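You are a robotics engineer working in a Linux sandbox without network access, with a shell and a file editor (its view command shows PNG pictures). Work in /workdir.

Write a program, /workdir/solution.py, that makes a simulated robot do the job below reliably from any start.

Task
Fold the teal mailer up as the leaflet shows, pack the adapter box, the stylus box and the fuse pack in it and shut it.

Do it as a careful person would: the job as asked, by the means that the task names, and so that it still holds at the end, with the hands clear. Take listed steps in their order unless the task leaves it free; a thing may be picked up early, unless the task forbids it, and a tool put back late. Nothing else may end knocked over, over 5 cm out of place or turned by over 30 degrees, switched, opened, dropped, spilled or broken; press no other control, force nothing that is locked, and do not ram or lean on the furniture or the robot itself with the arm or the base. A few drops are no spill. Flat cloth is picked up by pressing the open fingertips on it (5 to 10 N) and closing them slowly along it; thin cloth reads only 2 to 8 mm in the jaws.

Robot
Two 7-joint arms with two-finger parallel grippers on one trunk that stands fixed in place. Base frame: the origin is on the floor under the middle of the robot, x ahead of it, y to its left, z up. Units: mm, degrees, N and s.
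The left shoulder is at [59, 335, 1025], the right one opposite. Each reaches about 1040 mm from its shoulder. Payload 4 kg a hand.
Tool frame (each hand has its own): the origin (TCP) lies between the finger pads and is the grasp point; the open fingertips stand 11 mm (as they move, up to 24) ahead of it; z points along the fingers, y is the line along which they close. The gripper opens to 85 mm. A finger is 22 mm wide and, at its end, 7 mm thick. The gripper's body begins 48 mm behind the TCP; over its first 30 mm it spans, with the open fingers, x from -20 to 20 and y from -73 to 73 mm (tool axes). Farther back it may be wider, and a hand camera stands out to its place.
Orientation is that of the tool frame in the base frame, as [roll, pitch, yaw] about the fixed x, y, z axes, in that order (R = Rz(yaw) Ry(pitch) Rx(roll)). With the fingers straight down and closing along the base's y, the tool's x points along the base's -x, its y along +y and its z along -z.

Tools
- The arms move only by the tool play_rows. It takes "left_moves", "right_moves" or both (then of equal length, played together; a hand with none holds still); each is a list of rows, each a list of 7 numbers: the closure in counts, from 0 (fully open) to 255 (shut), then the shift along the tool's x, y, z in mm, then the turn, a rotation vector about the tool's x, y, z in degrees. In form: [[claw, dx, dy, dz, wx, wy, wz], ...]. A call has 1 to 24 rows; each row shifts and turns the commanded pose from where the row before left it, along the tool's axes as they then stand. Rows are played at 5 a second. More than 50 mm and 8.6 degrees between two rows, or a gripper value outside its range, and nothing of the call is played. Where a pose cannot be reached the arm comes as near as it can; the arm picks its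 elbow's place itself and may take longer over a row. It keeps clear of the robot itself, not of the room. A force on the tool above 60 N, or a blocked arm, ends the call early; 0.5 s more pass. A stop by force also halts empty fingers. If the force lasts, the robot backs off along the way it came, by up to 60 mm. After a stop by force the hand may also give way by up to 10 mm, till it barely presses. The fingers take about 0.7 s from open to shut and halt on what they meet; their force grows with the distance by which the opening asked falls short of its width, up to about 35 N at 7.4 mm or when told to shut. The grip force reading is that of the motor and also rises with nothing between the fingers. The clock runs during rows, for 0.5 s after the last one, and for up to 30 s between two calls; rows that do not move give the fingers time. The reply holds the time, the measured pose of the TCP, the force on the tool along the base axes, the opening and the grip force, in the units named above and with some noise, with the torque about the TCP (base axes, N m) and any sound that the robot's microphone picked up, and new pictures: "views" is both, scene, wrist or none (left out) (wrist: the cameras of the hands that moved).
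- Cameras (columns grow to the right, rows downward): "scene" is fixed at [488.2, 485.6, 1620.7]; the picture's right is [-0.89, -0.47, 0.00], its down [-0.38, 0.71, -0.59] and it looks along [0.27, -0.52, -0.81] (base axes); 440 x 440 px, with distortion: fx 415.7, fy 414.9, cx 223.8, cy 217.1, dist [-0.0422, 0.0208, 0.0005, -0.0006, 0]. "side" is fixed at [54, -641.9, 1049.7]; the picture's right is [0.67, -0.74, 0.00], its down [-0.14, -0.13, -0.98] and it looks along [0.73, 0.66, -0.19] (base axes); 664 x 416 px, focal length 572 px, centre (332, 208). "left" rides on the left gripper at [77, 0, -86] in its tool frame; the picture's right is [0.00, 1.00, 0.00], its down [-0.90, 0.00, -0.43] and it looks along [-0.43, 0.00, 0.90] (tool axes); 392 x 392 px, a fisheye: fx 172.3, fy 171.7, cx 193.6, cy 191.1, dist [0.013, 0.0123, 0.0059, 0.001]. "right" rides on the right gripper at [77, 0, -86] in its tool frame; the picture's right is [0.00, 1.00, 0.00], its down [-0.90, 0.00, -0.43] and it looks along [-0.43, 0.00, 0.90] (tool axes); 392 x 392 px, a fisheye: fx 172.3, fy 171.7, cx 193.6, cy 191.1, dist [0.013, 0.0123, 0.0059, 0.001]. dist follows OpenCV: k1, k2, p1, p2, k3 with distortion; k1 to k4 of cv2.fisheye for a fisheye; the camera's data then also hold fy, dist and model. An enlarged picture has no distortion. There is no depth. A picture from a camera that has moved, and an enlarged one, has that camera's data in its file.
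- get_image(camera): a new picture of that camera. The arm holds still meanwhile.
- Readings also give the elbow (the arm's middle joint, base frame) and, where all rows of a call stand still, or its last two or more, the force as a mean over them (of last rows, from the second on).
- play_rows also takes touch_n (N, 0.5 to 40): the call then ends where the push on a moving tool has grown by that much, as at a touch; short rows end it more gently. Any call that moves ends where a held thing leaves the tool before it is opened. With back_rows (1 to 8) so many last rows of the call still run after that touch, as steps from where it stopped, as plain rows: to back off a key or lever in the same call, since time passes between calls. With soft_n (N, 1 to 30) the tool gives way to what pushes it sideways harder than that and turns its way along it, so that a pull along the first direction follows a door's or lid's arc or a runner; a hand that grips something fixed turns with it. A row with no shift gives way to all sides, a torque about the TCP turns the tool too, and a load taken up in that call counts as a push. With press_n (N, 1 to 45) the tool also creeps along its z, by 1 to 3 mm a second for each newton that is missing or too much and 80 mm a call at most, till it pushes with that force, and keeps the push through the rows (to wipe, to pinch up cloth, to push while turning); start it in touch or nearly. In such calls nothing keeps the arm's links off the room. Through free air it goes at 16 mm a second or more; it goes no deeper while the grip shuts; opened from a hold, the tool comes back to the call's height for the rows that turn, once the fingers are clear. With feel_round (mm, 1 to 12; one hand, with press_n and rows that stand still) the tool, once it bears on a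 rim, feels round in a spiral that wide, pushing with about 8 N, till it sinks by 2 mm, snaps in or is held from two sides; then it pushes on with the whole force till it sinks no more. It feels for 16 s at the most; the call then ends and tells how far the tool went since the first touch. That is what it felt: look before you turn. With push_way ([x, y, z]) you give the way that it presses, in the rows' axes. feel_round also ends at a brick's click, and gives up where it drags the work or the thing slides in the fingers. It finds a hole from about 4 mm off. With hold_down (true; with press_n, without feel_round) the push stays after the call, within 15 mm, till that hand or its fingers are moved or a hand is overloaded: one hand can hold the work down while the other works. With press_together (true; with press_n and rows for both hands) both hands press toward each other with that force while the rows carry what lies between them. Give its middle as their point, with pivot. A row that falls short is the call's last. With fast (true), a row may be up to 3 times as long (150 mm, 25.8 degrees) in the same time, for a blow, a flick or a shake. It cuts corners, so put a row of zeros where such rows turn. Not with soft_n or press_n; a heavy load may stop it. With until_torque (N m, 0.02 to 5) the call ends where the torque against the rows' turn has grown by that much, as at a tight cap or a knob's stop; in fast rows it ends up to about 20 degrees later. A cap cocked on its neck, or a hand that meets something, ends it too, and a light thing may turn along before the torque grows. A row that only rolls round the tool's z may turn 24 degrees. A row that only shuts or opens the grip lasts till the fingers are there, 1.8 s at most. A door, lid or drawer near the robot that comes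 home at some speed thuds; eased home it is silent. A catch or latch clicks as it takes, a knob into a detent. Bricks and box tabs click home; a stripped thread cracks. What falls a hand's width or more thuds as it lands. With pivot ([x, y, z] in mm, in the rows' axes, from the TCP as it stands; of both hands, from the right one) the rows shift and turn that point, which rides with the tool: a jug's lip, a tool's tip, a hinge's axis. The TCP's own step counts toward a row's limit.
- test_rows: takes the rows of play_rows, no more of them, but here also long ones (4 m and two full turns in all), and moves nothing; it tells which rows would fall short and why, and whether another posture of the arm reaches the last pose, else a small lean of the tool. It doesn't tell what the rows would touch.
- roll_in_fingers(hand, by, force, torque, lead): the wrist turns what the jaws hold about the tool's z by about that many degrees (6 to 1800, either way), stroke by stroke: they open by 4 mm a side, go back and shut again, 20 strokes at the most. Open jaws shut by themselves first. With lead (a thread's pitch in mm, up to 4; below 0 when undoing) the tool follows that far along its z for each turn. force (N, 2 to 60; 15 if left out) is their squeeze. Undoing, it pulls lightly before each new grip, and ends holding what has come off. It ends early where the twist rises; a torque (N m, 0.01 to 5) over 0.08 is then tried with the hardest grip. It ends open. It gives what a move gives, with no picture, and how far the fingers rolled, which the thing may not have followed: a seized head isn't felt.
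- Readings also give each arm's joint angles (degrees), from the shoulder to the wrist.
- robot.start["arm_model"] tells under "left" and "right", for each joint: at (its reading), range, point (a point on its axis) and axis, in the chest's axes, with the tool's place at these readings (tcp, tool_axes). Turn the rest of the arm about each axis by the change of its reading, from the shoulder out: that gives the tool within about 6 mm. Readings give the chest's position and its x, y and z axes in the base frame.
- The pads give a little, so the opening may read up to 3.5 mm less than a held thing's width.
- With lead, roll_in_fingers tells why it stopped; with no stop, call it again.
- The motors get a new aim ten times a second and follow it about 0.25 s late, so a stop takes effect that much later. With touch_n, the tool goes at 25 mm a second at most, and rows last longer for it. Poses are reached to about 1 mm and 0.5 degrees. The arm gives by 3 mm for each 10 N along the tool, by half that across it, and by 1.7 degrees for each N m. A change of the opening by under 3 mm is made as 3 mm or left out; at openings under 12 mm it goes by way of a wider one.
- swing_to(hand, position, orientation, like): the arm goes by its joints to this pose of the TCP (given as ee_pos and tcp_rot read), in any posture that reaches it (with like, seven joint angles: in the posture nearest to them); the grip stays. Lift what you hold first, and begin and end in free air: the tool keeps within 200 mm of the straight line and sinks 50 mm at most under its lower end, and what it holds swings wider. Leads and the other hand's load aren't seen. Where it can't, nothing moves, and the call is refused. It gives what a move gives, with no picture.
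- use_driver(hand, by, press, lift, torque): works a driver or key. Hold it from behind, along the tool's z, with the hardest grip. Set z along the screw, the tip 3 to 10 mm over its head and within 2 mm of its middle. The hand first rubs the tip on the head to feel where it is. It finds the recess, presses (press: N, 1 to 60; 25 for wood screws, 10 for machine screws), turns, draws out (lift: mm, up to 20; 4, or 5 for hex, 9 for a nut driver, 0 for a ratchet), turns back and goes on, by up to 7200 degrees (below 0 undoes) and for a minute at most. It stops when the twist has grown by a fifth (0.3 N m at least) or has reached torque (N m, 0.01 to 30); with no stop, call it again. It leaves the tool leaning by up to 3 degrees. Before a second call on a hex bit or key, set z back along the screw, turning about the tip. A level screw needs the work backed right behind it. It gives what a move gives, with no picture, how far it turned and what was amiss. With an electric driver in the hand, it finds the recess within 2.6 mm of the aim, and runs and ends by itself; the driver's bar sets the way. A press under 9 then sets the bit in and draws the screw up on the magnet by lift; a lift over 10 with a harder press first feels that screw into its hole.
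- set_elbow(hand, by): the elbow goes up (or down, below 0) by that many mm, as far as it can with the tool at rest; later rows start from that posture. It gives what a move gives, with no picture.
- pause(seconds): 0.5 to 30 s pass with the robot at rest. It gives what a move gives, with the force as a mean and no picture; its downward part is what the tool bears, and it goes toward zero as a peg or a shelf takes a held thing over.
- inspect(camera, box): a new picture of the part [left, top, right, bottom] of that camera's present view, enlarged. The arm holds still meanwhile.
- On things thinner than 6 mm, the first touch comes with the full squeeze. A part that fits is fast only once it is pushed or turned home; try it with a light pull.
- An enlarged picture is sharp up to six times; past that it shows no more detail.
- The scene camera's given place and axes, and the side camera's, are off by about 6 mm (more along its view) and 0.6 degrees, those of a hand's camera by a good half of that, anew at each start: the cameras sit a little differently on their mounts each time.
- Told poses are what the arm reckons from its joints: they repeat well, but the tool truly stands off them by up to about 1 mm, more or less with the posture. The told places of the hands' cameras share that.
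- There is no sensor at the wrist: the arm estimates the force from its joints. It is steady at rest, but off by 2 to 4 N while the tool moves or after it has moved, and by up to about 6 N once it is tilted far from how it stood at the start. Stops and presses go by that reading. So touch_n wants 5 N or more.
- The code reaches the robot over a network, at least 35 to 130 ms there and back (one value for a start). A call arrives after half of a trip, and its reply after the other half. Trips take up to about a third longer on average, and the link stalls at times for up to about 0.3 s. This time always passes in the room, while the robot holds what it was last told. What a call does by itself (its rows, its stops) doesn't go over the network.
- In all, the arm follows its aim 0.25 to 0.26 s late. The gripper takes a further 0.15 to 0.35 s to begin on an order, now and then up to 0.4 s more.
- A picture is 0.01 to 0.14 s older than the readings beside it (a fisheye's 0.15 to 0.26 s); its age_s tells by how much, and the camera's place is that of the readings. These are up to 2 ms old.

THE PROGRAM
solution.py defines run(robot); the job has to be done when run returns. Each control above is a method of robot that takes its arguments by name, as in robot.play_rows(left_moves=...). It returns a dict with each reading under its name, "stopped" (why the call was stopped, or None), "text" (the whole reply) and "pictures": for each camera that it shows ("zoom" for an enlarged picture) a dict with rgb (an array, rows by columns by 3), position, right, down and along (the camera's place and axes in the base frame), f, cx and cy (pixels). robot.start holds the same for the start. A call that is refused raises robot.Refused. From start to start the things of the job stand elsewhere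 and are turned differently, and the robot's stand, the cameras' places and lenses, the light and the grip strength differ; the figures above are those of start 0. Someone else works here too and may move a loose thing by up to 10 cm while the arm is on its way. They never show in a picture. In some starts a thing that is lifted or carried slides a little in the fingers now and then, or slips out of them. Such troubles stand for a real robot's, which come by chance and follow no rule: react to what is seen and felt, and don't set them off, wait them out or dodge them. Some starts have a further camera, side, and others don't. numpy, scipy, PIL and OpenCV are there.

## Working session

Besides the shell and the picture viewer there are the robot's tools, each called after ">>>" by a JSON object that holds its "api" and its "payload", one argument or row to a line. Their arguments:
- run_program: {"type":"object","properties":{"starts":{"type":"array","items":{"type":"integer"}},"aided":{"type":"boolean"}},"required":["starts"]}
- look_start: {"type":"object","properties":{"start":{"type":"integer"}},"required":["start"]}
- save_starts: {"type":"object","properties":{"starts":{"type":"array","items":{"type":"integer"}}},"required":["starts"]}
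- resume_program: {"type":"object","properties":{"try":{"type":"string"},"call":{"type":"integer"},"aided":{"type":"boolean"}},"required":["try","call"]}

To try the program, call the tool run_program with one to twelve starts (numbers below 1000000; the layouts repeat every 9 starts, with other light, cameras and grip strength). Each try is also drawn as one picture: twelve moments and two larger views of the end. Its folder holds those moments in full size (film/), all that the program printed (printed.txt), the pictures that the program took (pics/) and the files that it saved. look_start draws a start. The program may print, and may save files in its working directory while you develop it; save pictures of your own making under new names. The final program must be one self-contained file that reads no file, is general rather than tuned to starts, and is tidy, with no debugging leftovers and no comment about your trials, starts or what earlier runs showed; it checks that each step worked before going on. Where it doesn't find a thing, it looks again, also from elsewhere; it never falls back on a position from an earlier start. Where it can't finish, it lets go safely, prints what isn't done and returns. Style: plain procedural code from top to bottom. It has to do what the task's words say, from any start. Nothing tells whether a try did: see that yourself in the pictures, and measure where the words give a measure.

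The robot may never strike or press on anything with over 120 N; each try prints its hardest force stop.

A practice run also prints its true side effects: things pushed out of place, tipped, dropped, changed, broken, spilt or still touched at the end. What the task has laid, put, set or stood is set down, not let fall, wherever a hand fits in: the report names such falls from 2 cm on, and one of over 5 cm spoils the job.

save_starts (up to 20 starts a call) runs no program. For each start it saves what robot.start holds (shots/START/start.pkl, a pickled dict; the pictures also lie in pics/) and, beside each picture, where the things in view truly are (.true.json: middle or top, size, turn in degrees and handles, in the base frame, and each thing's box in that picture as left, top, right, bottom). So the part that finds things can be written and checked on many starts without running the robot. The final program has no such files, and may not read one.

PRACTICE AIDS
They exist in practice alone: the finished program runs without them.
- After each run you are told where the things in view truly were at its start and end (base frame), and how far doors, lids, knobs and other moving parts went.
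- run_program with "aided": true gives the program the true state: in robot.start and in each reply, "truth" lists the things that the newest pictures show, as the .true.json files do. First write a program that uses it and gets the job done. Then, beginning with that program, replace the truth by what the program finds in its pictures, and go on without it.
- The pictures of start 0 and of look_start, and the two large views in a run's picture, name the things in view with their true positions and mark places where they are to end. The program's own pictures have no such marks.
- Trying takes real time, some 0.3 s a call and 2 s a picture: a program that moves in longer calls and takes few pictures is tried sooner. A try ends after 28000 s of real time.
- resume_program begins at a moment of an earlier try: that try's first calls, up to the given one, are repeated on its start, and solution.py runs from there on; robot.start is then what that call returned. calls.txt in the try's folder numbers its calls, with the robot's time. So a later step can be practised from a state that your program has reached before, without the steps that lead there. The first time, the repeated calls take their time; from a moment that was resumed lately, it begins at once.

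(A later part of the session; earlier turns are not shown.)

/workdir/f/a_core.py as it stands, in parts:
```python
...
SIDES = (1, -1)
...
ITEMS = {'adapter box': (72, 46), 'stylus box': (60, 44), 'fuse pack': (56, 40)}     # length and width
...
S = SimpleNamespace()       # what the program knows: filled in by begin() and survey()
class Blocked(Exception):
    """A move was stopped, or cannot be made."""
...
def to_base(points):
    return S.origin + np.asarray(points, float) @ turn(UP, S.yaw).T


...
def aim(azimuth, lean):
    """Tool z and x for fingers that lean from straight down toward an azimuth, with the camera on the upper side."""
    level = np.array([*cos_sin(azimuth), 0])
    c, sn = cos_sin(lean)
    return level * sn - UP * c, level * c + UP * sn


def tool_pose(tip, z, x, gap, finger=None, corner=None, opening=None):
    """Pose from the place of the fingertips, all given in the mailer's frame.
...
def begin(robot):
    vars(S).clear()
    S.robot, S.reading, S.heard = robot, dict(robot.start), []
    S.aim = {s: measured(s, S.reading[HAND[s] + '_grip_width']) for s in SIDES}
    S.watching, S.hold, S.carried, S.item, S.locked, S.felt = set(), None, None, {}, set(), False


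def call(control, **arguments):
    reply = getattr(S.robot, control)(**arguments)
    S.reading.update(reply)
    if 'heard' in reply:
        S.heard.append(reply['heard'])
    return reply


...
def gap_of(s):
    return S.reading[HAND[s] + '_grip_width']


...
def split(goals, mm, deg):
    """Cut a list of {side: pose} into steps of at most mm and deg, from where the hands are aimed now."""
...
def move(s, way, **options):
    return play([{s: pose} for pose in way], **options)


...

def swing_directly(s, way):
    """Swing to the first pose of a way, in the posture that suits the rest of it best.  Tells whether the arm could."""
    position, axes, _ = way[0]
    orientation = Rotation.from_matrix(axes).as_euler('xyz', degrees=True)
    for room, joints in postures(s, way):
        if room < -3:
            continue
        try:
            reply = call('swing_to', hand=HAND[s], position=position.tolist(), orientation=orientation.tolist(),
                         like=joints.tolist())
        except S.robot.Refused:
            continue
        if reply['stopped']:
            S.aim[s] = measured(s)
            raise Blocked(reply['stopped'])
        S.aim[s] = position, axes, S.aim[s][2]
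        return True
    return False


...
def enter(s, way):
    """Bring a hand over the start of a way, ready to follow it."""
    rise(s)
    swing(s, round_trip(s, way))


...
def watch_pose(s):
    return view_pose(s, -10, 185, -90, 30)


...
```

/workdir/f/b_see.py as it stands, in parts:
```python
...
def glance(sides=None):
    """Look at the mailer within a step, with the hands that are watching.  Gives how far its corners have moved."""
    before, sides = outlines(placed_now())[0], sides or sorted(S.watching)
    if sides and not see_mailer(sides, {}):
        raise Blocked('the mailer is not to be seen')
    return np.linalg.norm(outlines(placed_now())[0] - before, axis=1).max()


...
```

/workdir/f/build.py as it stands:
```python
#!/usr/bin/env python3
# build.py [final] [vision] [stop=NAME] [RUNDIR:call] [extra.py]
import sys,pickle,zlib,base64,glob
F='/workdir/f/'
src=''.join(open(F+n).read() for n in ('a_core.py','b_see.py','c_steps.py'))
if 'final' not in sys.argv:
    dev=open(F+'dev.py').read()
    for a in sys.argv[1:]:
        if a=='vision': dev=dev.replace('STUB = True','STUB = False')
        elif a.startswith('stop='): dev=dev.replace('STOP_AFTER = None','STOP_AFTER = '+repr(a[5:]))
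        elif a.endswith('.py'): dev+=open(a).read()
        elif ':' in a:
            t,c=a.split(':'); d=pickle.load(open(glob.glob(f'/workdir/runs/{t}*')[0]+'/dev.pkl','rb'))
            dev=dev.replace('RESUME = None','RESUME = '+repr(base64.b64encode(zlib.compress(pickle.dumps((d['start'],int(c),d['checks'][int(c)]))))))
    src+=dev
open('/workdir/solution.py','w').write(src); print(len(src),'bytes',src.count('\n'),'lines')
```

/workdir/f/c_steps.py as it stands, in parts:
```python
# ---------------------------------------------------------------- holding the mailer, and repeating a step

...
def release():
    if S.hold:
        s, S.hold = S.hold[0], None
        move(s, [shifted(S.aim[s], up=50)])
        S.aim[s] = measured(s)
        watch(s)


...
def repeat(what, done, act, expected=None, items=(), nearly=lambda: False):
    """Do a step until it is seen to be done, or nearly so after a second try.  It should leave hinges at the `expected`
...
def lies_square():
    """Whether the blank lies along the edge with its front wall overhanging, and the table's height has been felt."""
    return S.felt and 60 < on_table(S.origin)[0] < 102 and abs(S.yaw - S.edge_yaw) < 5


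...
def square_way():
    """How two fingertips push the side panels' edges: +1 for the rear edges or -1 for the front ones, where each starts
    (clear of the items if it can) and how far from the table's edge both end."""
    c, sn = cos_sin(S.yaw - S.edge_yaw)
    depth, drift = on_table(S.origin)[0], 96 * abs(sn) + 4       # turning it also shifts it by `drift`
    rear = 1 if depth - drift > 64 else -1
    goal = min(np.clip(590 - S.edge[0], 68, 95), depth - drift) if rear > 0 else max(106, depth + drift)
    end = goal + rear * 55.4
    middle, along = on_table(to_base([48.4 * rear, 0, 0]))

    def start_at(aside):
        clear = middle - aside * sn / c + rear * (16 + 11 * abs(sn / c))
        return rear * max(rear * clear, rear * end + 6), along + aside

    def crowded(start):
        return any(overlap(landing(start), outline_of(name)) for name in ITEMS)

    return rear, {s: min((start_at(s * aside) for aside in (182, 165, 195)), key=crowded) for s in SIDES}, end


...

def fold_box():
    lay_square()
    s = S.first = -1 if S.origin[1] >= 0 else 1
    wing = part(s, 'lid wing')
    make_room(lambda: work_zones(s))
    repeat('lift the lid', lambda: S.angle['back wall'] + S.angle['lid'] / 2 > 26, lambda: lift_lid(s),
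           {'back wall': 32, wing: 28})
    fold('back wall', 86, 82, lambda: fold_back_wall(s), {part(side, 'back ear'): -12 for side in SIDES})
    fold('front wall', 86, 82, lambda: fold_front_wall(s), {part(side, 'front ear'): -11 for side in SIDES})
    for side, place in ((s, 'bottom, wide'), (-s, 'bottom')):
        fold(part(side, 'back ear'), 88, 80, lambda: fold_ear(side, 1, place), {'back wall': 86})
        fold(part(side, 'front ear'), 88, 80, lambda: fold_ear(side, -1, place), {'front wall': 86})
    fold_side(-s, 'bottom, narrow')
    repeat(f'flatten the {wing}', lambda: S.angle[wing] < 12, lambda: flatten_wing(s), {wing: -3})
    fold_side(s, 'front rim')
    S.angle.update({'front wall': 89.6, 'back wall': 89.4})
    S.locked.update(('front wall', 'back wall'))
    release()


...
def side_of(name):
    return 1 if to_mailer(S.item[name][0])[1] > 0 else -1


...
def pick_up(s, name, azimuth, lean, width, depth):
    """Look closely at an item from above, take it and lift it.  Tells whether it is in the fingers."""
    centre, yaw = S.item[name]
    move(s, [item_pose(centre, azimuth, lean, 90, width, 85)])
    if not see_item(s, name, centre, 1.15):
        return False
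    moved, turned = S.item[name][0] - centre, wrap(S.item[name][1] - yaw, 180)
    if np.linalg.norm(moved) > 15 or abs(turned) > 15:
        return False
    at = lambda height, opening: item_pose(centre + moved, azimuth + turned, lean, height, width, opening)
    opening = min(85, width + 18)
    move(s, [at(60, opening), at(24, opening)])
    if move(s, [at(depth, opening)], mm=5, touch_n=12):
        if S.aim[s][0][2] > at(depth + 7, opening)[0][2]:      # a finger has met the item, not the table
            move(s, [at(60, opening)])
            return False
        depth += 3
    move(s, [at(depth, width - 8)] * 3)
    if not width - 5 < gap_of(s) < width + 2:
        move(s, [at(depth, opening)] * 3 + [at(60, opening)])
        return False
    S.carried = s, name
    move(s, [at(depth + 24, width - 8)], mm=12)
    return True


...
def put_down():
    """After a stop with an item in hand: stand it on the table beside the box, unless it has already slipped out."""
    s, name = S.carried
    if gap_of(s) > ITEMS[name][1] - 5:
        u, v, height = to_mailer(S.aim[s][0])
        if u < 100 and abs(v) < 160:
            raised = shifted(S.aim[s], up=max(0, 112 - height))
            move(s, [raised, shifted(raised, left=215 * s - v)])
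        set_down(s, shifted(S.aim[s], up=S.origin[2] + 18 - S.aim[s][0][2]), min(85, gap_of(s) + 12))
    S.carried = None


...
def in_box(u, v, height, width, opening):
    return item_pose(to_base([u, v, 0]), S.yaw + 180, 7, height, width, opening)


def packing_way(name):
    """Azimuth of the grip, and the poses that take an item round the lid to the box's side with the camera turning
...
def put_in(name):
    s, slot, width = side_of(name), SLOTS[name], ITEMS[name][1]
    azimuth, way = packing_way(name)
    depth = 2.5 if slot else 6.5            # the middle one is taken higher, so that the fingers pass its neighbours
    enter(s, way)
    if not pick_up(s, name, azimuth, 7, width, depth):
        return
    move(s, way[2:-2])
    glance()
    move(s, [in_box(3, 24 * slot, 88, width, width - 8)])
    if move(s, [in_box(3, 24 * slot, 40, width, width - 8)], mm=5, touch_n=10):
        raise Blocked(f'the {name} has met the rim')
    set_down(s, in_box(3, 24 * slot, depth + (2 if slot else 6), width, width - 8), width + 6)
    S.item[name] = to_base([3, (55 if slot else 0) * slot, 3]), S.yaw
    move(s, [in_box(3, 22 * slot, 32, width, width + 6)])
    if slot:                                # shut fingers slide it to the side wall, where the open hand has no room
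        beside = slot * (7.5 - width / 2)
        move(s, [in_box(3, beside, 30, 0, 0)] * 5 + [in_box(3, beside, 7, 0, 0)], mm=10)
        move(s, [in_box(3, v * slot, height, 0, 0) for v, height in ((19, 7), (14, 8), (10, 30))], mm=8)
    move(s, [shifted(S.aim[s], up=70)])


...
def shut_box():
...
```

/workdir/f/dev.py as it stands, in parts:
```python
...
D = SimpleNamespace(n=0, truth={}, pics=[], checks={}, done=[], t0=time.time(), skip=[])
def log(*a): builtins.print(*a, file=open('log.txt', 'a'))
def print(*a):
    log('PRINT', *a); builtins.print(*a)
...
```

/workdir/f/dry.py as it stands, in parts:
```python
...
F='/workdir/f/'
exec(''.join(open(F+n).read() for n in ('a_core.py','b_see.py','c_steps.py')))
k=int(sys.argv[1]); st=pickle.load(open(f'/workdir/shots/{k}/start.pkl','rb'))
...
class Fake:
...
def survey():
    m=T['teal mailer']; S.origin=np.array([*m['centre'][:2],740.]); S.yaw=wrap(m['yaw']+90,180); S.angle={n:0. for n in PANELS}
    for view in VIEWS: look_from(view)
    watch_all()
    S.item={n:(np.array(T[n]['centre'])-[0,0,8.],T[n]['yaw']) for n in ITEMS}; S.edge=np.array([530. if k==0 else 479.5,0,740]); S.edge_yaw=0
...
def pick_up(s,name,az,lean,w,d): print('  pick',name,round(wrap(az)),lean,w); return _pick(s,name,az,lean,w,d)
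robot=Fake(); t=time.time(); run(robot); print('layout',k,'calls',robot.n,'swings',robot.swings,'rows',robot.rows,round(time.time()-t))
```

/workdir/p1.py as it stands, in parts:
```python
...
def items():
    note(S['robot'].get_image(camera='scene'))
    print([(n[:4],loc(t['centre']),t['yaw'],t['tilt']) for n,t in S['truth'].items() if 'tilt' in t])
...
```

```bash
cd /workdir; for k in 32 33 34 35 36 37 38 39 40 41 42 43; do echo "--- $k: $(grep -c 'pick_up:1441' runs/066_start$k/log.txt) empty grips; $(grep '^   item' runs/066_start$k/log.txt | awk '{for(i=1;i<=NF;i++) if($i=="score") s=$(i+1); if (s>1.15 && s<1.6) printf "%s ", s}') ; swings per step>1: $(awk '/^===/{n=$0} /play_ (roll_side:132[0-9]|lift_edge|lower_lid)/{c[n]++} END{}' runs/066_start$k/log.txt)"; grep "^   item" runs/066_start$k/log.txt | awk '{for(i=1;i<=NF;i++) if($i=="score") s=$(i+1); if (s<1.15) print}' | cut -c1-110 | head -3; done; python3 - <<'E'
import glob,re
for f in sorted(glob.glob('/workdir/runs/066*/log.txt')):
    name=None; c={}
    for l in open(f):
        if l.startswith('==='): name=re.sub(r' \(call.*','',l[4:]).strip(); c[name]=0
        elif l.startswith('   look') and name: c[name]+=1
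    print(f.split('/')[-2][4:],{k:v for k,v in c.items() if v>(3 if 'lid' in k or 'pack' in k or 'ear' in k or 'side' in k or 'tuck' in k else 2)})
E
```

```text
--- 32: 0 empty grips; 1.58  ; swings per step>1: 
   item stylus box pic 13 at 243,202,0 48 score 1.03 col 0.67 err [ 5.4 -3.2  1. ] 0.6 tilt 0
   item fuse pack pic 15 at 163,-320,0 -56 score 0.89 col 0.00 err [-17.   47.4   1. ] 32.3 tilt 0
   item stylus box pic 26 at 234,233,0 59 score 1.10 col 0.82 err [ 5.2 -2.8 -0.6] 0.4 tilt 0
--- 33: 0 empty grips; 1.46 1.47  ; swings per step>1: 
--- 34: 0 empty grips;  ; swings per step>1: 
--- 35: 0 empty grips; 1.48 1.22 1.50 1.56  ; swings per step>1: 
   item fuse pack pic 26 at 182,-283,0 87 score 1.12 col 0.17 err [  1.1 -13.6  -0.5] -0.2 tilt 0
--- 36: 0 empty grips; 1.53 1.24 1.59  ; swings per step>1: 
   item fuse pack pic 22 at 228,-379,0 72 score 1.02 col 0.00 err [ 2.4 32.6 -0.4] 6.4 tilt 0
--- 37: 0 empty grips; 1.59  ; swings per step>1: 
--- 38: 0 empty grips; 1.24 1.57  ; swings per step>1: 
   item stylus box pic 13 at 151,253,0 -89 score 1.10 col 0.25 err [-27.8  -5.    0.3] -0.3 tilt 0
   item fuse pack pic 15 at 146,-297,0 84 score 0.82 col 0.00 err [18.6 25.   0.3] 45.6 tilt 0
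   item fuse pack pic 28 at 196,-295,0 20 score 0.78 col 0.04 err [-10.   12.   -0.5] -26.4 tilt 0
--- 39: 0 empty grips; 1.47 1.42  ; swings per step>1: 
--- 40: 0 empty grips;  ; swings per step>1: 
   item stylus box pic 13 at 198,185,0 43 score 0.81 col 0.00 err [  2.5 -13.8   1.6] -33.3 tilt 0
   item stylus box pic 25 at 194,218,0 5 score 0.74 col 0.00 err [-3.5 -1.6 -0.7] -81.4 tilt 0
--- 41: 0 empty grips; 1.53 1.53  ; swings per step>1: 
   item stylus box pic 13 at 245,202,0 48 score 0.95 col 0.40 err [ 6.9 -5.  -2.5] 0.3 tilt 0
   item fuse pack pic 15 at 168,-327,0 -48 score 0.75 col 0.00 err [-11.5  40.4  -2.5] 40.3 tilt 0
   item stylus box pic 26 at 232,235,0 58 score 1.03 col 0.35 err [ 5.7 -4.  -0.7] -0.9 tilt 0
--- 42: 0 empty grips; 1.28 1.34  ; swings per step>1: 
--- 43: 1 empty grips; 1.56  ; swings per step>1: 
   item adapter box pic 57 at 119,250,0 -31 score 0.64 col 0.00 err [ 57.4 -32.8  -0.4] 58.8 tilt 0
   item adapter box pic 58 at 102,240,0 -90 score 0.93 col 0.00 err [ 39.8 -42.   -0.4] -0.1 tilt 0
start32 {'lift the lid': 4}
start33 {'lift the lid': 4}
start34 {'lift the lid': 4}
start35 {'lift the lid': 4}
start36 {'lift the lid': 4}
start37 {'lift the lid': 4}
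start38 {'lift the lid': 4}
start39 {'lift the lid': 4}
start40 {'lift the lid': 4, 'lift the right side panel': 4, 'fold the left lid wing': 4}
start41 {'lift the lid': 4}
start42 {'lift the lid': 4}
start43 {'lift the lid': 4}
```

```bash
cd /workdir; python3 - <<'E'
p='/workdir/f/c_steps.py'; s=open(p).read()
s=s.replace("    S.carried = s, name\n","    S.carried = s, width\n")
s=s.replace("""    s, name = S.carried
    if gap_of(s) > ITEMS[name][1] - 5:""","""    s, width = S.carried
    if gap_of(s) > width - 5:""")
s=s.replace("""    move(s, way[2:-2])
    glance()
    move(s, [in_box(3, 24 * slot, 88, width, width - 8)])
""","""    move(s, way[2:-3])
    glance()
    move(s, packing_way(name)[1][-3:-1])
""")
open(p,'w').write(s)
E
cat > /tmp/rng.py <<'E'
import sys
sys.argv=['x','2']
src=open('/workdir/f/dry.py').read().split('robot=Fake()')[0]
exec(src)
import builtins
_post=postures
R={}
def postures(s,way):
    r=_post(s,way); f=sys._getframe(1); n=None
    while f:
        if f.f_code.co_name not in ('swing_directly','swing','enter'): n=f.f_code.co_name; break
        f=f.f_back
    if n=='hold': n+=' '+f.f_locals['place']
    best=r[0][0] if r else -99
    R[n]=min(R.get(n,99),best)
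    return [(max(x,0),j) for x,j in r] or _post(s,[watch_pose(s)])
def make_room(z): pass
def pack(n): pass
def lay_square(): pass
def print(*a): pass
txt=open(F+'c_steps.py').read().split('def fold_box')[1].split('# ------')[0].join(['def fold_box','']).replace('-1 if S.origin[1] >= 0 else 1','FIRST')
exec(txt)
for x in (575,598):
 for y in (90,110,130,160,190):
  for FIRST in (-1,1):
    R.clear(); robot=Fake(); begin(robot); survey(); S.origin=np.array([x,y,740.]); S.yaw=0.; R.clear()
    try: fold_box(); shut_box()
    except Exception as e: builtins.print('ERR',e)
    builtins.print(x,y,FIRST,{k:round(v) for k,v in R.items() if v<6},flush=True)
E
python3 /tmp/rng.py
```

```text
575 90 -1 {}
575 90 1 {'fold_front_wall': 4}
575 110 -1 {}
575 110 1 {'fold_back_wall': -99, 'fold_front_wall': 1, 'lower_lid': -99}
575 130 -1 {}
575 130 1 {'fold_back_wall': -99, 'fold_front_wall': -2, 'lower_lid': -99}
575 160 -1 {'lift_lid': -99}
575 160 1 {'fold_back_wall': -99, 'fold_front_wall': -6, 'lower_lid': -99}
575 190 -1 {'lift_lid': -99}
575 190 1 {'fold_back_wall': -99, 'fold_front_wall': -10, 'lower_lid': -99}
598 90 -1 {}
598 90 1 {'fold_back_wall': -99, 'lower_lid': -99}
598 110 -1 {}
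598 110 1 {'fold_back_wall': -99, 'fold_front_wall': 3, 'lower_lid': -99}
598 130 -1 {'lift_lid': -99}
598 130 1 {'fold_back_wall': -99, 'fold_front_wall': 1, 'lower_lid': -99}
598 160 -1 {'lift_lid': -99}
598 160 1 {'fold_back_wall': -99, 'fold_front_wall': -3, 'lower_lid': -99}
598 190 -1 {'lift_lid': -99}
598 190 1 {'fold_back_wall': -99, 'fold_front_wall': -7, 'lower_lid': -99}
```

```bash
cd /workdir; python3 - <<'E'
p='/workdir/f/c_steps.py'; s=open(p).read()
s=s.replace('''def lay_square():
    repeat('lay the blank at the edge of the table', lies_square, push_square, items=ITEMS)
''','''def push_inward():
    """A fingertip pushes the blank along the table's edge toward the middle, where both arms reach all of it."""
    release()
    s = 1 if S.origin[1] > 0 else -1
    make_room(lambda: [(to_base([38, 250 * s, 0]), (32, 34), S.yaw)])
    finger = lambda v, height: tool_pose([38, s * v, height + 1.2], *aim(90 * s, 6), 0)
    end = 235 - (abs(S.origin[1]) - 70)
    enter(s, [finger(250, 10), finger(end, 0)])
    move(s, [finger(250, 60), finger(250, 26)])
    if glance(SIDES) > 8 or move(s, [finger(250, 8)], mm=5, touch_n=12):
        return
    move(s, [finger(250, 0.4)] * 2, mm=3)
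    move(s, [finger(end, 0.4)], mm=7)
    move(s, [finger(end + 4, height) for height in (5, 60)])


def lay_square():
    repeat('lay the blank at the edge of the table', lambda: lies_square() and abs(S.origin[1]) < 112,
           lambda: (push_inward if lies_square() else push_square)(), items=ITEMS)
''')
open(p,'w').write(s)
E
sed -i 's/^for x in (575,598):/for x in (545,610,625,645):/; s/ for y in (90,110,130,160,190):/ for y in (0,56,105):/; s/for FIRST in (-1,1):/for FIRST in (-1,):/' /tmp/rng.py; python3 /tmp/rng.py
```

```text
545 0 -1 {}
545 56 -1 {}
545 105 -1 {}
610 0 -1 {'fold_back_wall': -99}
610 56 -1 {}
610 105 -1 {'lift_lid': -99}
625 0 -1 {'fold_back_wall': -99}
625 56 -1 {'lift_lid': -99, 'fold_back_wall': -99}
625 105 -1 {'lift_lid': -99, 'fold_back_wall': -99}
645 0 -1 {'fold_back_wall': -99, 'lower_lid': -99}
645 56 -1 {'lift_lid': -99, 'fold_back_wall': -99}
645 105 -1 {'lift_lid': -99, 'fold_back_wall': -99, 'fold_wing': -99}
```

```bash
cd /workdir; python3 - <<'E'
p='/workdir/f/c_steps.py'; s=open(p).read()
s=s.replace("np.clip(590 - S.edge[0], 68, 95)","np.clip(598 - S.edge[0], 58, 95)").replace("rear = 1 if depth - drift > 64 else -1","rear = 1 if depth - drift > 57 else -1").replace("S.felt and 60 < on_table","S.felt and 54 < on_table")
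open(p,'w').write(s)
E
python3 f/build.py "stop=lay the blank"; sed -i 's/abs(S.origin\[1\]) < 112/abs(S.origin[1]) < 45/; s/(abs(S.origin\[1\]) - 70)/(abs(S.origin[1]) - 0)/' solution.py; grep -n "origin\[1\]) < 45\|origin\[1\]) - 0" solution.py
```

```text
82721 bytes 1831 lines
1127:    end = 235 - (abs(S.origin[1]) - 0)
1138:    repeat('lay the blank at the edge of the table', lambda: lies_square() and abs(S.origin[1]) < 45,
```

>>> {"api": "run_program", "payload": {
  "starts": [33,37],
  "aided": true
}}

```text
start 33: the program ran to its end; ended at 172 s after 70 calls; force stops 0; side effects: none; picture: runs/067_start33/film.png
truly, at the start (base frame, mm): teal mailer middle [624.0, -121.0, 741.0], turned -68.0 degrees; adapter box middle [566.0, 211.0, 748.0], turned -101.0 degrees; teal mailer inside top [627.0, -119.0, 743.0], turned -68.0 degrees; stylus box middle [668.0, 165.0, 748.0], turned -78.0 degrees; fuse pack middle [823.0, -344.0, 748.0], turned -138.0 degrees; teal mailer right front ear middle [591.0, -256.0, 741.0], turned to -0.0 degrees (shut 90.0, open 0.0); teal mailer front wall middle [547.0, -152.0, 741.0], turned to 0.0 degrees (shut 90.0, open 0.0); teal mailer right outer wall middle [672.0, -236.0, 741.0], turned to -0.0 degrees (shut 90.0, open 0.0); teal mailer right wall top middle [685.0, -269.0, 741.0], turned to -0.0 degrees (shut 90.0, open 0.0); teal mailer right inner wall middle [698.0, -300.0, 741.0], turned to -0.0 degrees (shut 90.0, open 0.0); teal mailer right back ear middle [742.0, -194.0, 741.0], turned to 0.0 degrees (shut 90.0, open 0.0); teal mailer left front ear middle [505.0, -48.0, 741.0], turned to -0.0 degrees (shut 90.0, open 0.0); teal mailer left inner wall middle [550.0, 58.0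, 741.0], turned to -0.0 degrees (shut 90.0, open 0.0); teal mailer back wall middle [701.0, -89.0, 741.0], turned to -0.0 degrees (shut 90.0, open 0.0); teal mailer left wall top middle [563.0, 27.0, 741.0], turned to -0.0 degrees (shut 90.0, open 0.0); teal mailer left outer wall middle [576.0, -5.0, 741.0], turned to -0.0 degrees (shut 90.0, open 0.0)
truly, at the end (base frame, mm): teal mailer middle [579.0, 2.0, 741.0], turned -90.0 degrees; adapter box middle [560.0, 265.0, 748.0], turned -85.0 degrees; teal mailer inside top [583.0, 2.0, 743.0], turned -90.0 degrees; stylus box middle [669.0, 172.0, 748.0], turned -83.0 degrees; fuse pack middle [823.0, -344.0, 748.0], turned -138.0 degrees; teal mailer left back ear middle [661.0, 114.0, 742.0], turned to 0.1 degrees (shut 90.0, open 0.0); teal mailer left outer wall middle [580.0, 127.0, 742.0], turned to 0.0 degrees (shut 90.0, open 0.0); teal mailer back wall middle [662.0, 2.0, 742.0], turned to 0.0 degrees (shut 90.0, open 0.0); teal mailer right inner wall middle [577.0, -191.0, 742.0], turned to -0.0 degrees (shut 90.0, open 0.0); teal mailer left wall top middle [580.0, 162.0, 742.0], turned to -0.0 degrees (shut 90.0, open 0.0); teal mailer left front ear middle [498.0, 116.0, 742.0], turned to 0.0 degrees (shut 90.0, open 0.0); teal mailer left inner wall middle [580.0, 196.0, 742.0], turned to -0.0 degrees (shut 90.0, open 0.0); teal mailer right wall top middle [578.0, -157.0, 742.0], turned to -0.0 degrees (shut 90.0, open 0.0); teal mailer left lid wing middle [744.0, 106.0, 742.0], turned to 0.0 degrees (shut 90.0, open 0.0); teal mailer front wall middle [496.0, 3.0, 741.0], turned to -0.0 degrees (shut 90.0, open 0.0); teal mailer lid middle [743.0, 1.0, 742.0], turned to -0.0 degrees (shut 90.0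, open 0.0)
truly, parts that move: teal mailer right front ear turns from 90 (shut) to 0 (open) degrees: -0 at the start, -0 to -0 on the way, 0 at the end; teal mailer front wall turns from 90 (shut) to 0 (open) degrees: 0 at the start, 0 to 0 on the way, -0 at the end; teal mailer right outer wall turns from 90 (shut) to 0 (open) degrees: -0 at the start, -0 to -0 on the way, 0 at the end; teal mailer right wall top turns from 90 (shut) to 0 (open) degrees: -0 at the start, -0 to -0 on the way, -0 at the end; teal mailer right inner wall turns from 90 (shut) to 0 (open) degrees: -0 at the start, -0 to -0 on the way, -0 at the end; teal mailer right back ear turns from 90 (shut) to 0 (open) degrees: 0 at the start, 0 to 0 on the way, 0 at the end; teal mailer left front ear turns from 90 (shut) to 0 (open) degrees: -0 at the start, -0 to -0 on the way, 0 at the end; teal mailer left inner wall turns from 90 (shut) to 0 (open) degrees: -0 at the start, -0 to -0 on the way, -0 at the end
calls 70 clock 166.9 real 248 last ['lay the blank at the edge of the table']

start 37: the program ran to its end; ended at 162 s after 69 calls; force stops 0; side effects: none; picture: runs/067_start37/film.png
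truly, at the start (base frame, mm): teal mailer middle [596.0, 66.0, 741.0], turned -79.0 degrees; adapter box middle [706.0, 310.0, 748.0], turned -87.0 degrees; teal mailer inside top [600.0, 67.0, 743.0], turned -79.0 degrees; stylus box middle [863.0, 269.0, 748.0], turned -74.0 degrees; fuse pack middle [708.0, -250.0, 748.0], turned -112.0 degrees; teal mailer left inner wall middle [558.0, 256.0, 741.0], turned to -0.0 degrees (shut 90.0, open 0.0); teal mailer left wall top middle [565.0, 223.0, 741.0], turned to -0.0 degrees (shut 90.0, open 0.0); teal mailer left outer wall middle [572.0, 188.0, 741.0], turned to -0.0 degrees (shut 90.0, open 0.0); teal mailer left front ear middle [494.0, 160.0, 741.0], turned to -0.0 degrees (shut 90.0, open 0.0); teal mailer left back ear middle [654.0, 192.0, 741.0], turned to 0.0 degrees (shut 90.0, open 0.0); teal mailer right front ear middle [539.0, -61.0, 741.0], turned to -0.0 degrees (shut 90.0, open 0.0); teal mailer right inner wall middle [635.0, -124.0, 741.0], turned to -0.0 degrees (shut 90.0, open 0.0); teal mailer right wall top middle [628.0, -91.0, 741.0], turned to -0.0 degrees (shut 90.0, open 0.0); teal mailer right outer wall middle [621.0, -57.0, 741.0], turned to -0.0 degrees (shut 90.0, open 0.0); teal mailer left lid wing middle [737.0, 201.0, 741.0], turned to 0.0 degrees (shut 90.0, open 0.0); teal mailer front wall middle [515.0, 49.0, 741.0], turned to 0.0 degrees (shut 90.0, open 0.0)
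truly, at the end (base frame, mm): teal mailer middle [577.0, -3.0, 741.0], turned -89.0 degrees; adapter box middle [706.0, 310.0, 748.0], turned -87.0 degrees; teal mailer inside top [581.0, -3.0, 743.0], turned -89.0 degrees; stylus box middle [863.0, 269.0, 748.0], turned -74.0 degrees; fuse pack middle [708.0, -250.0, 748.0], turned -112.0 degrees; teal mailer right outer wall middle [580.0, -128.0, 742.0], turned to 0.0 degrees (shut 90.0, open 0.0); teal mailer right wall top middle [581.0, -163.0, 742.0], turned to -0.0 degrees (shut 90.0, open 0.0); teal mailer right inner wall middle [582.0, -197.0, 742.0], turned to 0.0 degrees (shut 90.0, open 0.0); teal mailer right back ear middle [661.0, -113.0, 742.0], turned to 0.0 degrees (shut 90.0, open 0.0); teal mailer left inner wall middle [572.0, 191.0, 742.0], turned to -0.0 degrees (shut 90.0, open 0.0); teal mailer right front ear middle [498.0, -117.0, 742.0], turned to 0.0 degrees (shut 90.0, open 0.0); teal mailer left wall top middle [573.0, 157.0, 742.0], turned to -0.0 degrees (shut 90.0, open 0.0); teal mailer left outer wall middle [574.0, 122.0, 742.0], turned to 0.0 degrees (shut 90.0, open 0.0); teal mailer back wall middle [660.0, -1.0, 742.0], turned to 0.0 degrees (shut 90.0, open 0.0); teal mailer front wall middle [494.0, -5.0, 742.0], turned to -0.0 degrees (shut 90.0, open 0.0); teal mailer right lid wing middle [744.0, -104.0, 742.0], turned to 0.0 degrees (shut 90.0, open 0.0)
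truly, parts that move: teal mailer left inner wall turns from 90 (shut) to 0 (open) degrees: -0 at the start, -0 to -0 on the way, -0 at the end; teal mailer left wall top turns from 90 (shut) to 0 (open) degrees: -0 at the start, -0 to -0 on the way, -0 at the end; teal mailer left outer wall turns from 90 (shut) to 0 (open) degrees: -0 at the start, -0 to -0 on the way, 0 at the end; teal mailer left front ear turns from 90 (shut) to 0 (open) degrees: -0 at the start, -0 to -0 on the way, 0 at the end; teal mailer left back ear turns from 90 (shut) to 0 (open) degrees: 0 at the start, 0 to 0 on the way, 0 at the end; teal mailer right front ear turns from 90 (shut) to 0 (open) degrees: -0 at the start, -0 to -0 on the way, 0 at the end; teal mailer right inner wall turns from 90 (shut) to 0 (open) degrees: -0 at the start, -0 to -0 on the way, 0 at the end; teal mailer right wall top turns from 90 (shut) to 0 (open) degrees: -0 at the start, -0 to -0 on the way, -0 at the end
calls 69 clock 158.4 real 228 last ['lay the blank at the edge of the table']
```

```bash
cd /workdir; grep "=== pack" runs/066_start34/log.txt; cat > f/x_drop.py <<'E'
_put_in = put_in
DROPS = {'adapter box': [95], 'stylus box': [122, 75], 'fuse pack': [105, 40]}
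def put_in(name):
    if not DROPS[name]: return _put_in(name)
    s, width = side_of(name), ITEMS[name][1]
    azimuth, way = packing_way(name)
    enter(s, way)
    if not pick_up(s, name, azimuth, 7, width, 3): return
    v = DROPS[name].pop(0)
    move(s, way[2:-2] + [in_box(3, v * s, 88, width, width - 8)])
    move(s, [in_box(3, v * s, 88, width, width + 10)] * 4 + [in_box(3, v * s, 88, width, width - 8)] * 4)
    log('   DROPPED', name, v, D.truth[name]['centre'], D.truth[name].get('tilt'), D.truth[name].get('yaw'))
    raise Blocked('simulated slip')
E
N=$(grep "=== pack the adapter" runs/066_start34/log.txt | grep -o "call [0-9]*" | cut -d' ' -f2); echo $N; python3 f/build.py 066_start34:$N f/x_drop.py
```

```text
=== pack the adapter box (call 250)
=== pack the stylus box (call 274)
=== pack the fuse pack (call 298)
250
2174146 bytes 1844 lines
```

>>> {"api": "resume_program", "payload": {
  "try": "066_start34",
  "call": 250,
  "aided": true
}}

```text
start 34: the program ran to its end; ended at 769 s after 52 calls; force stops 0; side effects: adapter box was dropped, not set down; adapter box was let fall 7 cm into its place; picture: runs/068_start34/film.png
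truly, at the start (base frame, mm): teal mailer middle [630.0, -44.0, 741.0], turned -88.0 degrees; adapter box middle [669.0, 254.0, 748.0], turned -105.0 degrees; teal mailer inside top [634.0, -43.0, 743.0], turned -88.0 degrees; stylus box middle [751.0, 260.0, 748.0], turned -95.0 degrees; fuse pack middle [748.0, -342.0, 748.0], turned -63.0 degrees; teal mailer right front ear middle [552.0, -159.0, 741.0], turned to -0.0 degrees (shut 90.0, open 0.0); teal mailer right wall top middle [636.0, -203.0, 741.0], turned to -0.0 degrees (shut 90.0, open 0.0); teal mailer right inner wall middle [637.0, -237.0, 741.0], turned to -0.0 degrees (shut 90.0, open 0.0); teal mailer right outer wall middle [634.0, -169.0, 741.0], turned to -0.0 degrees (shut 90.0, open 0.0); teal mailer left inner wall middle [623.0, 150.0, 741.0], turned to -0.0 degrees (shut 90.0, open 0.0); teal mailer front wall middle [547.0, -47.0, 741.0], turned to 0.0 degrees (shut 90.0, open 0.0); teal mailer left front ear middle [544.0, 66.0, 741.0], turned to -0.0 degrees (shut 90.0, open 0.0); teal mailer left wall top middle [624.0, 116.0, 741.0], turned to -0.0 degrees (shut 90.0, open 0.0); teal mailer right back ear middle [715.0, -153.0, 741.0], turned to 0.0 degrees (shut 90.0, open 0.0); teal mailer left outer wall middle [625.0, 81.0, 741.0], turned to -0.0 degrees (shut 90.0, open 0.0); teal mailer back wall middle [713.0, -41.0, 741.0], turned to -0.0 degrees (shut 90.0, open 0.0)
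truly, at the end (base frame, mm): teal mailer middle [585.0, -42.0, 741.0], turned -92.0 degrees; adapter box middle [593.0, 104.0, 748.0], turned -2.0 degrees; teal mailer inside top [589.0, -42.0, 743.0], turned -92.0 degrees; stylus box middle [751.0, 260.0, 748.0], turned -95.0 degrees; fuse pack middle [748.0, -342.0, 748.0], turned -63.0 degrees; teal mailer right lid wing middle [635.0, -149.0, 854.0], turned to 0.2 degrees (shut 90.0, open 0.0); teal mailer left lid wing middle [643.0, 61.0, 854.0], turned to -3.4 degrees (shut 90.0, open 0.0); teal mailer tuck flap middle [641.0, -44.0, 932.0], turned to 0.1 degrees (shut 90.0, open 0.0); teal mailer left wall top middle [588.0, 48.0, 804.0], turned to 91.2 degrees (shut 90.0, open 0.0); teal mailer right wall top middle [582.0, -132.0, 804.0], turned to 91.4 degrees (shut 90.0, open 0.0); teal mailer lid middle [639.0, -44.0, 854.0], turned to -1.1 degrees (shut 90.0, open 0.0); teal mailer left outer wall middle [588.0, 51.0, 773.0], turned to 89.6 degrees (shut 90.0, open 0.0); teal mailer right outer wall middle [582.0, -136.0, 773.0], turned to 89.6 degrees (shut 90.0, open 0.0); teal mailer left inner wall middle [588.0, 44.0, 774.0], turned to 88.2 degrees (shut 90.0, open 0.0); teal mailer right inner wall middle [582.0, -129.0, 774.0], turned to 87.9 degrees (shut 90.0, open 0.0); teal mailer left front ear middle [559.0, 49.0, 771.0], turned to 89.4 degrees (shut 90.0, open 0.0)
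truly, parts that move: teal mailer right front ear turns from 90 (shut) to 0 (open) degrees: -0 at the start, -26.4 to 166.9 on the way, 89.4 at the end; teal mailer right wall top turns from 90 (shut) to 0 (open) degrees: -0 at the start, -0 to 92.3 on the way, 91.4 at the end; teal mailer right inner wall turns from 90 (shut) to 0 (open) degrees: -0 at the start, -0 to 135.6 on the way, 87.9 at the end; teal mailer right outer wall turns from 90 (shut) to 0 (open) degrees: -0 at the start, -0.2 to 90.5 on the way, 89.6 at the end; teal mailer left inner wall turns from 90 (shut) to 0 (open) degrees: -0 at the start, -0 to 134.1 on the way, 88.2 at the end; teal mailer front wall turns from 90 (shut) to 0 (open) degrees: 0 at the start, 0 to 147.7 on the way, 90.3 at the end; teal mailer left front ear turns from 90 (shut) to 0 (open) degrees: -0 at the start, -26.4 to 167 on the way, 89.4 at the end; teal mailer left wall top turns from 90 (shut) to 0 (open) degrees: -0 at the start, -0 to 91.6 on the way, 91.2 at the end
Stopped while trying to pack the adapter box: simulated slip
Gave up at: find the adapter box.  Not done: pack the adapter box, pack the stylus box, pack the fuse pack, shut the mailer.
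calls 302 clock 768.7 real 958 last ['lock the left side wall']
```

```bash
cd /workdir; grep "DROPPED" -A75 runs/068_start34/log.txt | grep -v "play_\|swing\|inspe\|get_i" | cut -c1-160; cat f/env.py f/ds.py | head -70
```

```text
   DROPPED adapter box 95 [593.0, 104.0, 748.0] 180 -2.0
PRINT Stopped while trying to pack the adapter box: simulated slip
   track 1.00 pic 2 cpu 0.5
   look at [585.2 -42.2 739.4] -2.0 err [ 0.2 -0.2] 0.0 tilt 0 | rfe=89 rwt=91 riw=88 row=90 liw=88 fw=90 lfe=89 lwt=91 rbe=89 low=90 bw=89 lbe=89 llw=-3
   item adapter box pic 3 at 105,334,0 -22 score 0.58 col 0.00 err [108.5 183.8  -0.6] -22.1 tilt 180
   item adapter box pic 4 at 101,275,0 -85 score 0.93 col 0.00 err [102.5 125.2  -0.6] -85.3 tilt 180
   item adapter box pic 7 at 105,330,0 -88 score 0.48 col 0.00 err [108.5 180.2  -0.6] -88.0 tilt 180
   item adapter box pic 8 at 96,312,0 -84 score 1.21 col 0.00 err [ 99.1 162.6  -0.6] -83.6 tilt 180
   item adapter box pic 11 at 411,-470,0 3 score 0.12 col 0.00 err [ 3.869e+02 -6.296e+02 -6.000e-01] 2.9 tilt 180
   item adapter box pic 12 at 420,-436,0 -35 score 0.16 col 0.00 err [ 396.7 -596.2   -0.6] -34.7 tilt 180
   item adapter box pic 13 at 330,-497,0 60 score 0.11 col 0.00 err [ 3.047e+02 -6.544e+02 -6.000e-01] 60.4 tilt 180
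   item adapter box pic 14 at 364,-538,0 -88 score 0.60 col 0.00 err [ 3.381e+02 -6.966e+02 -6.000e-01] -88.3 tilt 180
   item adapter box pic 15 at 370,523,0 45 score 0.34 col 0.00 err [380.1 364.4  -0.6] 45.1 tilt 180
   item adapter box pic 16 at 417,582,0 -7 score 0.86 col 0.00 err [428.7 421.4  -0.6] -6.9 tilt 180
   item adapter box pic 17 at 107,294,0 -5 score 0.57 col 0.00 err [108.9 144.4  -0.6] -4.8 tilt 180
   item adapter box pic 18 at 110,318,0 -88 score 0.98 col 0.00 err [112.5 168.2  -0.6] -87.7 tilt 180
   item adapter box pic 21 at 22,-494,0 -77 score 0.84 col 0.00 err [-2.900e+00 -6.404e+02 -6.000e-01] -76.6 tilt 180
   item adapter box pic 22 at -42,-554,0 -4 score 0.00 col 0.00 err [-6.850e+01 -6.982e+02 -6.000e-01] -4.3 tilt 180
   item adapter box pic 23 at -42,454,0 -83 score 0.63 col 0.00 err [-33.9 308.6  -0.6] -83.1 tilt 180
   item adapter box pic 24 at -32,415,0 21 score 1.06 col 0.00 err [-25.7 269.2  -0.6] 20.9 tilt 180
   item adapter box pic 25 at 124,404,0 -89 score 0.69 col 0.00 err [129.9 253.   -0.6] -88.7 tilt 180
   item adapter box pic 26 at 157,395,0 89 score 1.37 col 0.00 err [162.7 242.8  -0.6] 88.7 tilt 180
   item adapter box pic 27 at 105,328,0 -5 score 0.43 col 0.00 err [108.5 178.2  -0.6] -4.6 tilt 180
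   item adapter box pic 28 at 71,308,0 -89 score 1.24 col 0.00 err [ 73.3 159.2  -0.6] -89.1 tilt 180
PRINT Gave up at: find the adapter box.  Not done: pack the adapter box, pack the stylus box, pack the fuse pack, shut the mailer.
   end at [585.2 -42.2 739.4] -2.0 err [ 0.2 -0.2] 0.0 tilt 0 | rfe=89 rwt=91 riw=88 row=90 liw=88 fw=90 lfe=89 lwt=91 rbe=89 low=90 bw=89 lbe=89 llw=-3
import sys,time; sys.path.insert(0,'/workdir/f')
from ds import *
exec(''.join(open('/workdir/f/'+n).read() for n in ('a_core.py','b_see.py','c_steps.py')))
np.set_printoptions(precision=1,suppress=True,linewidth=200)
def tpose(p):
    m=p['truth']['teal mailer']; return np.array([*m['centre'][:2],740.]),wrap(m['yaw']+90,180)
def tang(p): return {**{n:0. for n in HINGES},**{n:t['now'] for n,t in p['truth'].items() if 'now' in t}}
def short(n): return ''.join(w[0] for w in n.split()) if ' ' in n else n
def old(d,i):
    """prepare a picture of run 063"""
    q=d['pics'][i]['picture']; S.reading={}; S.robot=SimpleNamespace(start=d['start']); S.aim={}
    for s,(p,R,g) in q['hands'].items():
        S.aim[s]=(p,R,g)
        S.reading.update({HAND[s]+'_ee_pos':p,HAND[s]+'_tcp_rot':Rotation.from_matrix(R).as_euler('xyz',degrees=True),HAND[s]+'_grip_width':g})
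        w=p-309*R[:,2]; sh=np.array([59,335*s,1025]); S.reading[HAND[s]+'_elbow']=(w+sh)/2+[0,80*s,200]
    return prepare(q,q['side'])
def overlay(pic,k=2,reach=2):
    im=cv2.resize(pic['rgb'],None,fx=k,fy=k,interpolation=cv2.INTER_CUBIC)
    n,p,w,st=expected_edges(pic,placed_now(),slice(None)); off,pl=find_edges(pic,p,st,reach)
    for (x,y),o,q in zip(project(pic,p),off,pl):
        cv2.circle(im,(int(((x+.5)*k-.5)*16),int(((y+.5)*k-.5)*16)),24,(255,255,0) if q>.4 else (255,0,0),-1,cv2.LINE_AA,4)
    return im
def tfine(truth):
    """pose of the flat blank from all rounded truth points"""
    loc={'front wall':[(-83,0),(-51.5,0)],'back wall':[(83,0),(51.5,0)]}
    for s in SIDES:
        for n,c,pv in (('outer wall',125.25,93.5),('wall top',160,156.5),('inner wall',193.75,163.5)): loc[f'{HAND[s]} {n}']=[(0,s*c),(0,s*pv)]
    A=[(0,0)];B=[truth['teal mailer']['centre'][:2]]
    for n,(c,pv) in loc.items():
        if n in truth: A+=[c,pv];B+=[truth[n]['centre'][:2],truth[n]['pivot'][:2]]
    A=np.array(A,float);B=np.array(B,float)
    r=least_squares(lambda x:(A@turn(UP,x[2])[:2,:2].T+x[:2]-B).ravel(),[600,0,0])
    return np.r_[r.x[:2],740],r.x[2],np.abs(r.fun).max()
def calibrated(run):
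    import os
    d=load(run); S.mount={s:np.zeros(7) for s in SIDES}; S.angle={n:0. for n in HINGES}; S.locked=set()
    T=tfine(d['pics'][1]['truth']); S.origin,S.yaw=T[0]+[3,3,0],T[1]+1
    pics=[old(d,i) for i in (1,3,5,7,10,11)]
    fit(pics,(10,5,3,2),50,calibrate=True)
    for p in pics[-2:]: S.mount[p['side']]+=p['stray']
    dz=739.5-S.origin[2]; S.origin[2]+=dz
    for p in pics[-2:]: S.mount[p['side']][:3]+=dz*UP@p['tool']
    return d

def pic_of(d,i,state=True):
    p=d['pics'][i]
    if state: vars(S).update(__import__('copy').deepcopy(p['state']))
    S.robot=SimpleNamespace(start=d['start']); S.reading=p['reading']; S.aim=p['state']['aim']
    return prepare(p['picture'],p['picture']['side'])
import pickle,cv2,numpy as np,glob
from PIL import Image
def load(run):
    d=pickle.load(open(glob.glob(f'/workdir/runs/{run}*')[0]+'/dev.pkl','rb'))
    for p in d['pics']: p['picture']['rgb']=cv2.imdecode(p['picture']['rgb'],1)
    return d
def sheet(ims,cols=4,name='m',labels=None,size=None):
    ims=[np.ascontiguousarray(i if size is None else cv2.resize(i,(size,size),interpolation=cv2.INTER_AREA)) for i in ims]
    for i,l in zip(ims,labels or []): cv2.putText(i,l,(2,12),0,.42,(255,0,0),1,cv2.LINE_AA)
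    while len(ims)%cols: ims.append(ims[0]*0)
    Image.fromarray(np.vstack([np.hstack(ims[i:i+cols]) for i in range(0,len(ims),cols)])).save(f'/workdir/v/{name}.png')
```

View /workdir/runs/068_start34/film.png

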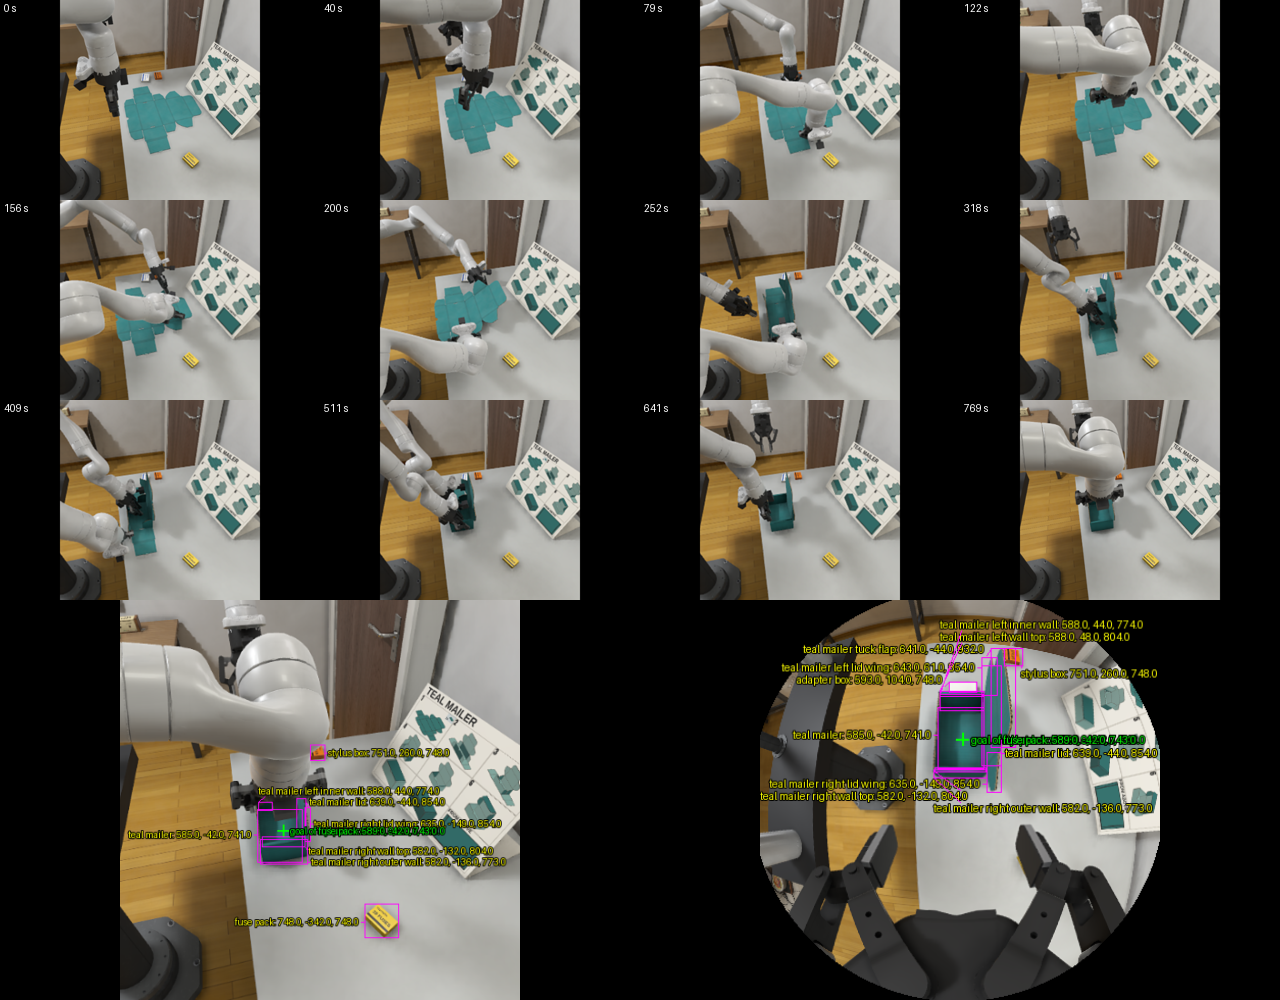

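```bash
cd /workdir; sed -i "s/^DROPS = .*/DROPS = {'adapter box': [135, 45], 'stylus box': [150, 10], 'fuse pack': [30]}/" f/x_drop.py; python3 f/build.py 066_start34:250 f/x_drop.py
```

```text
2174146 bytes 1844 lines
```

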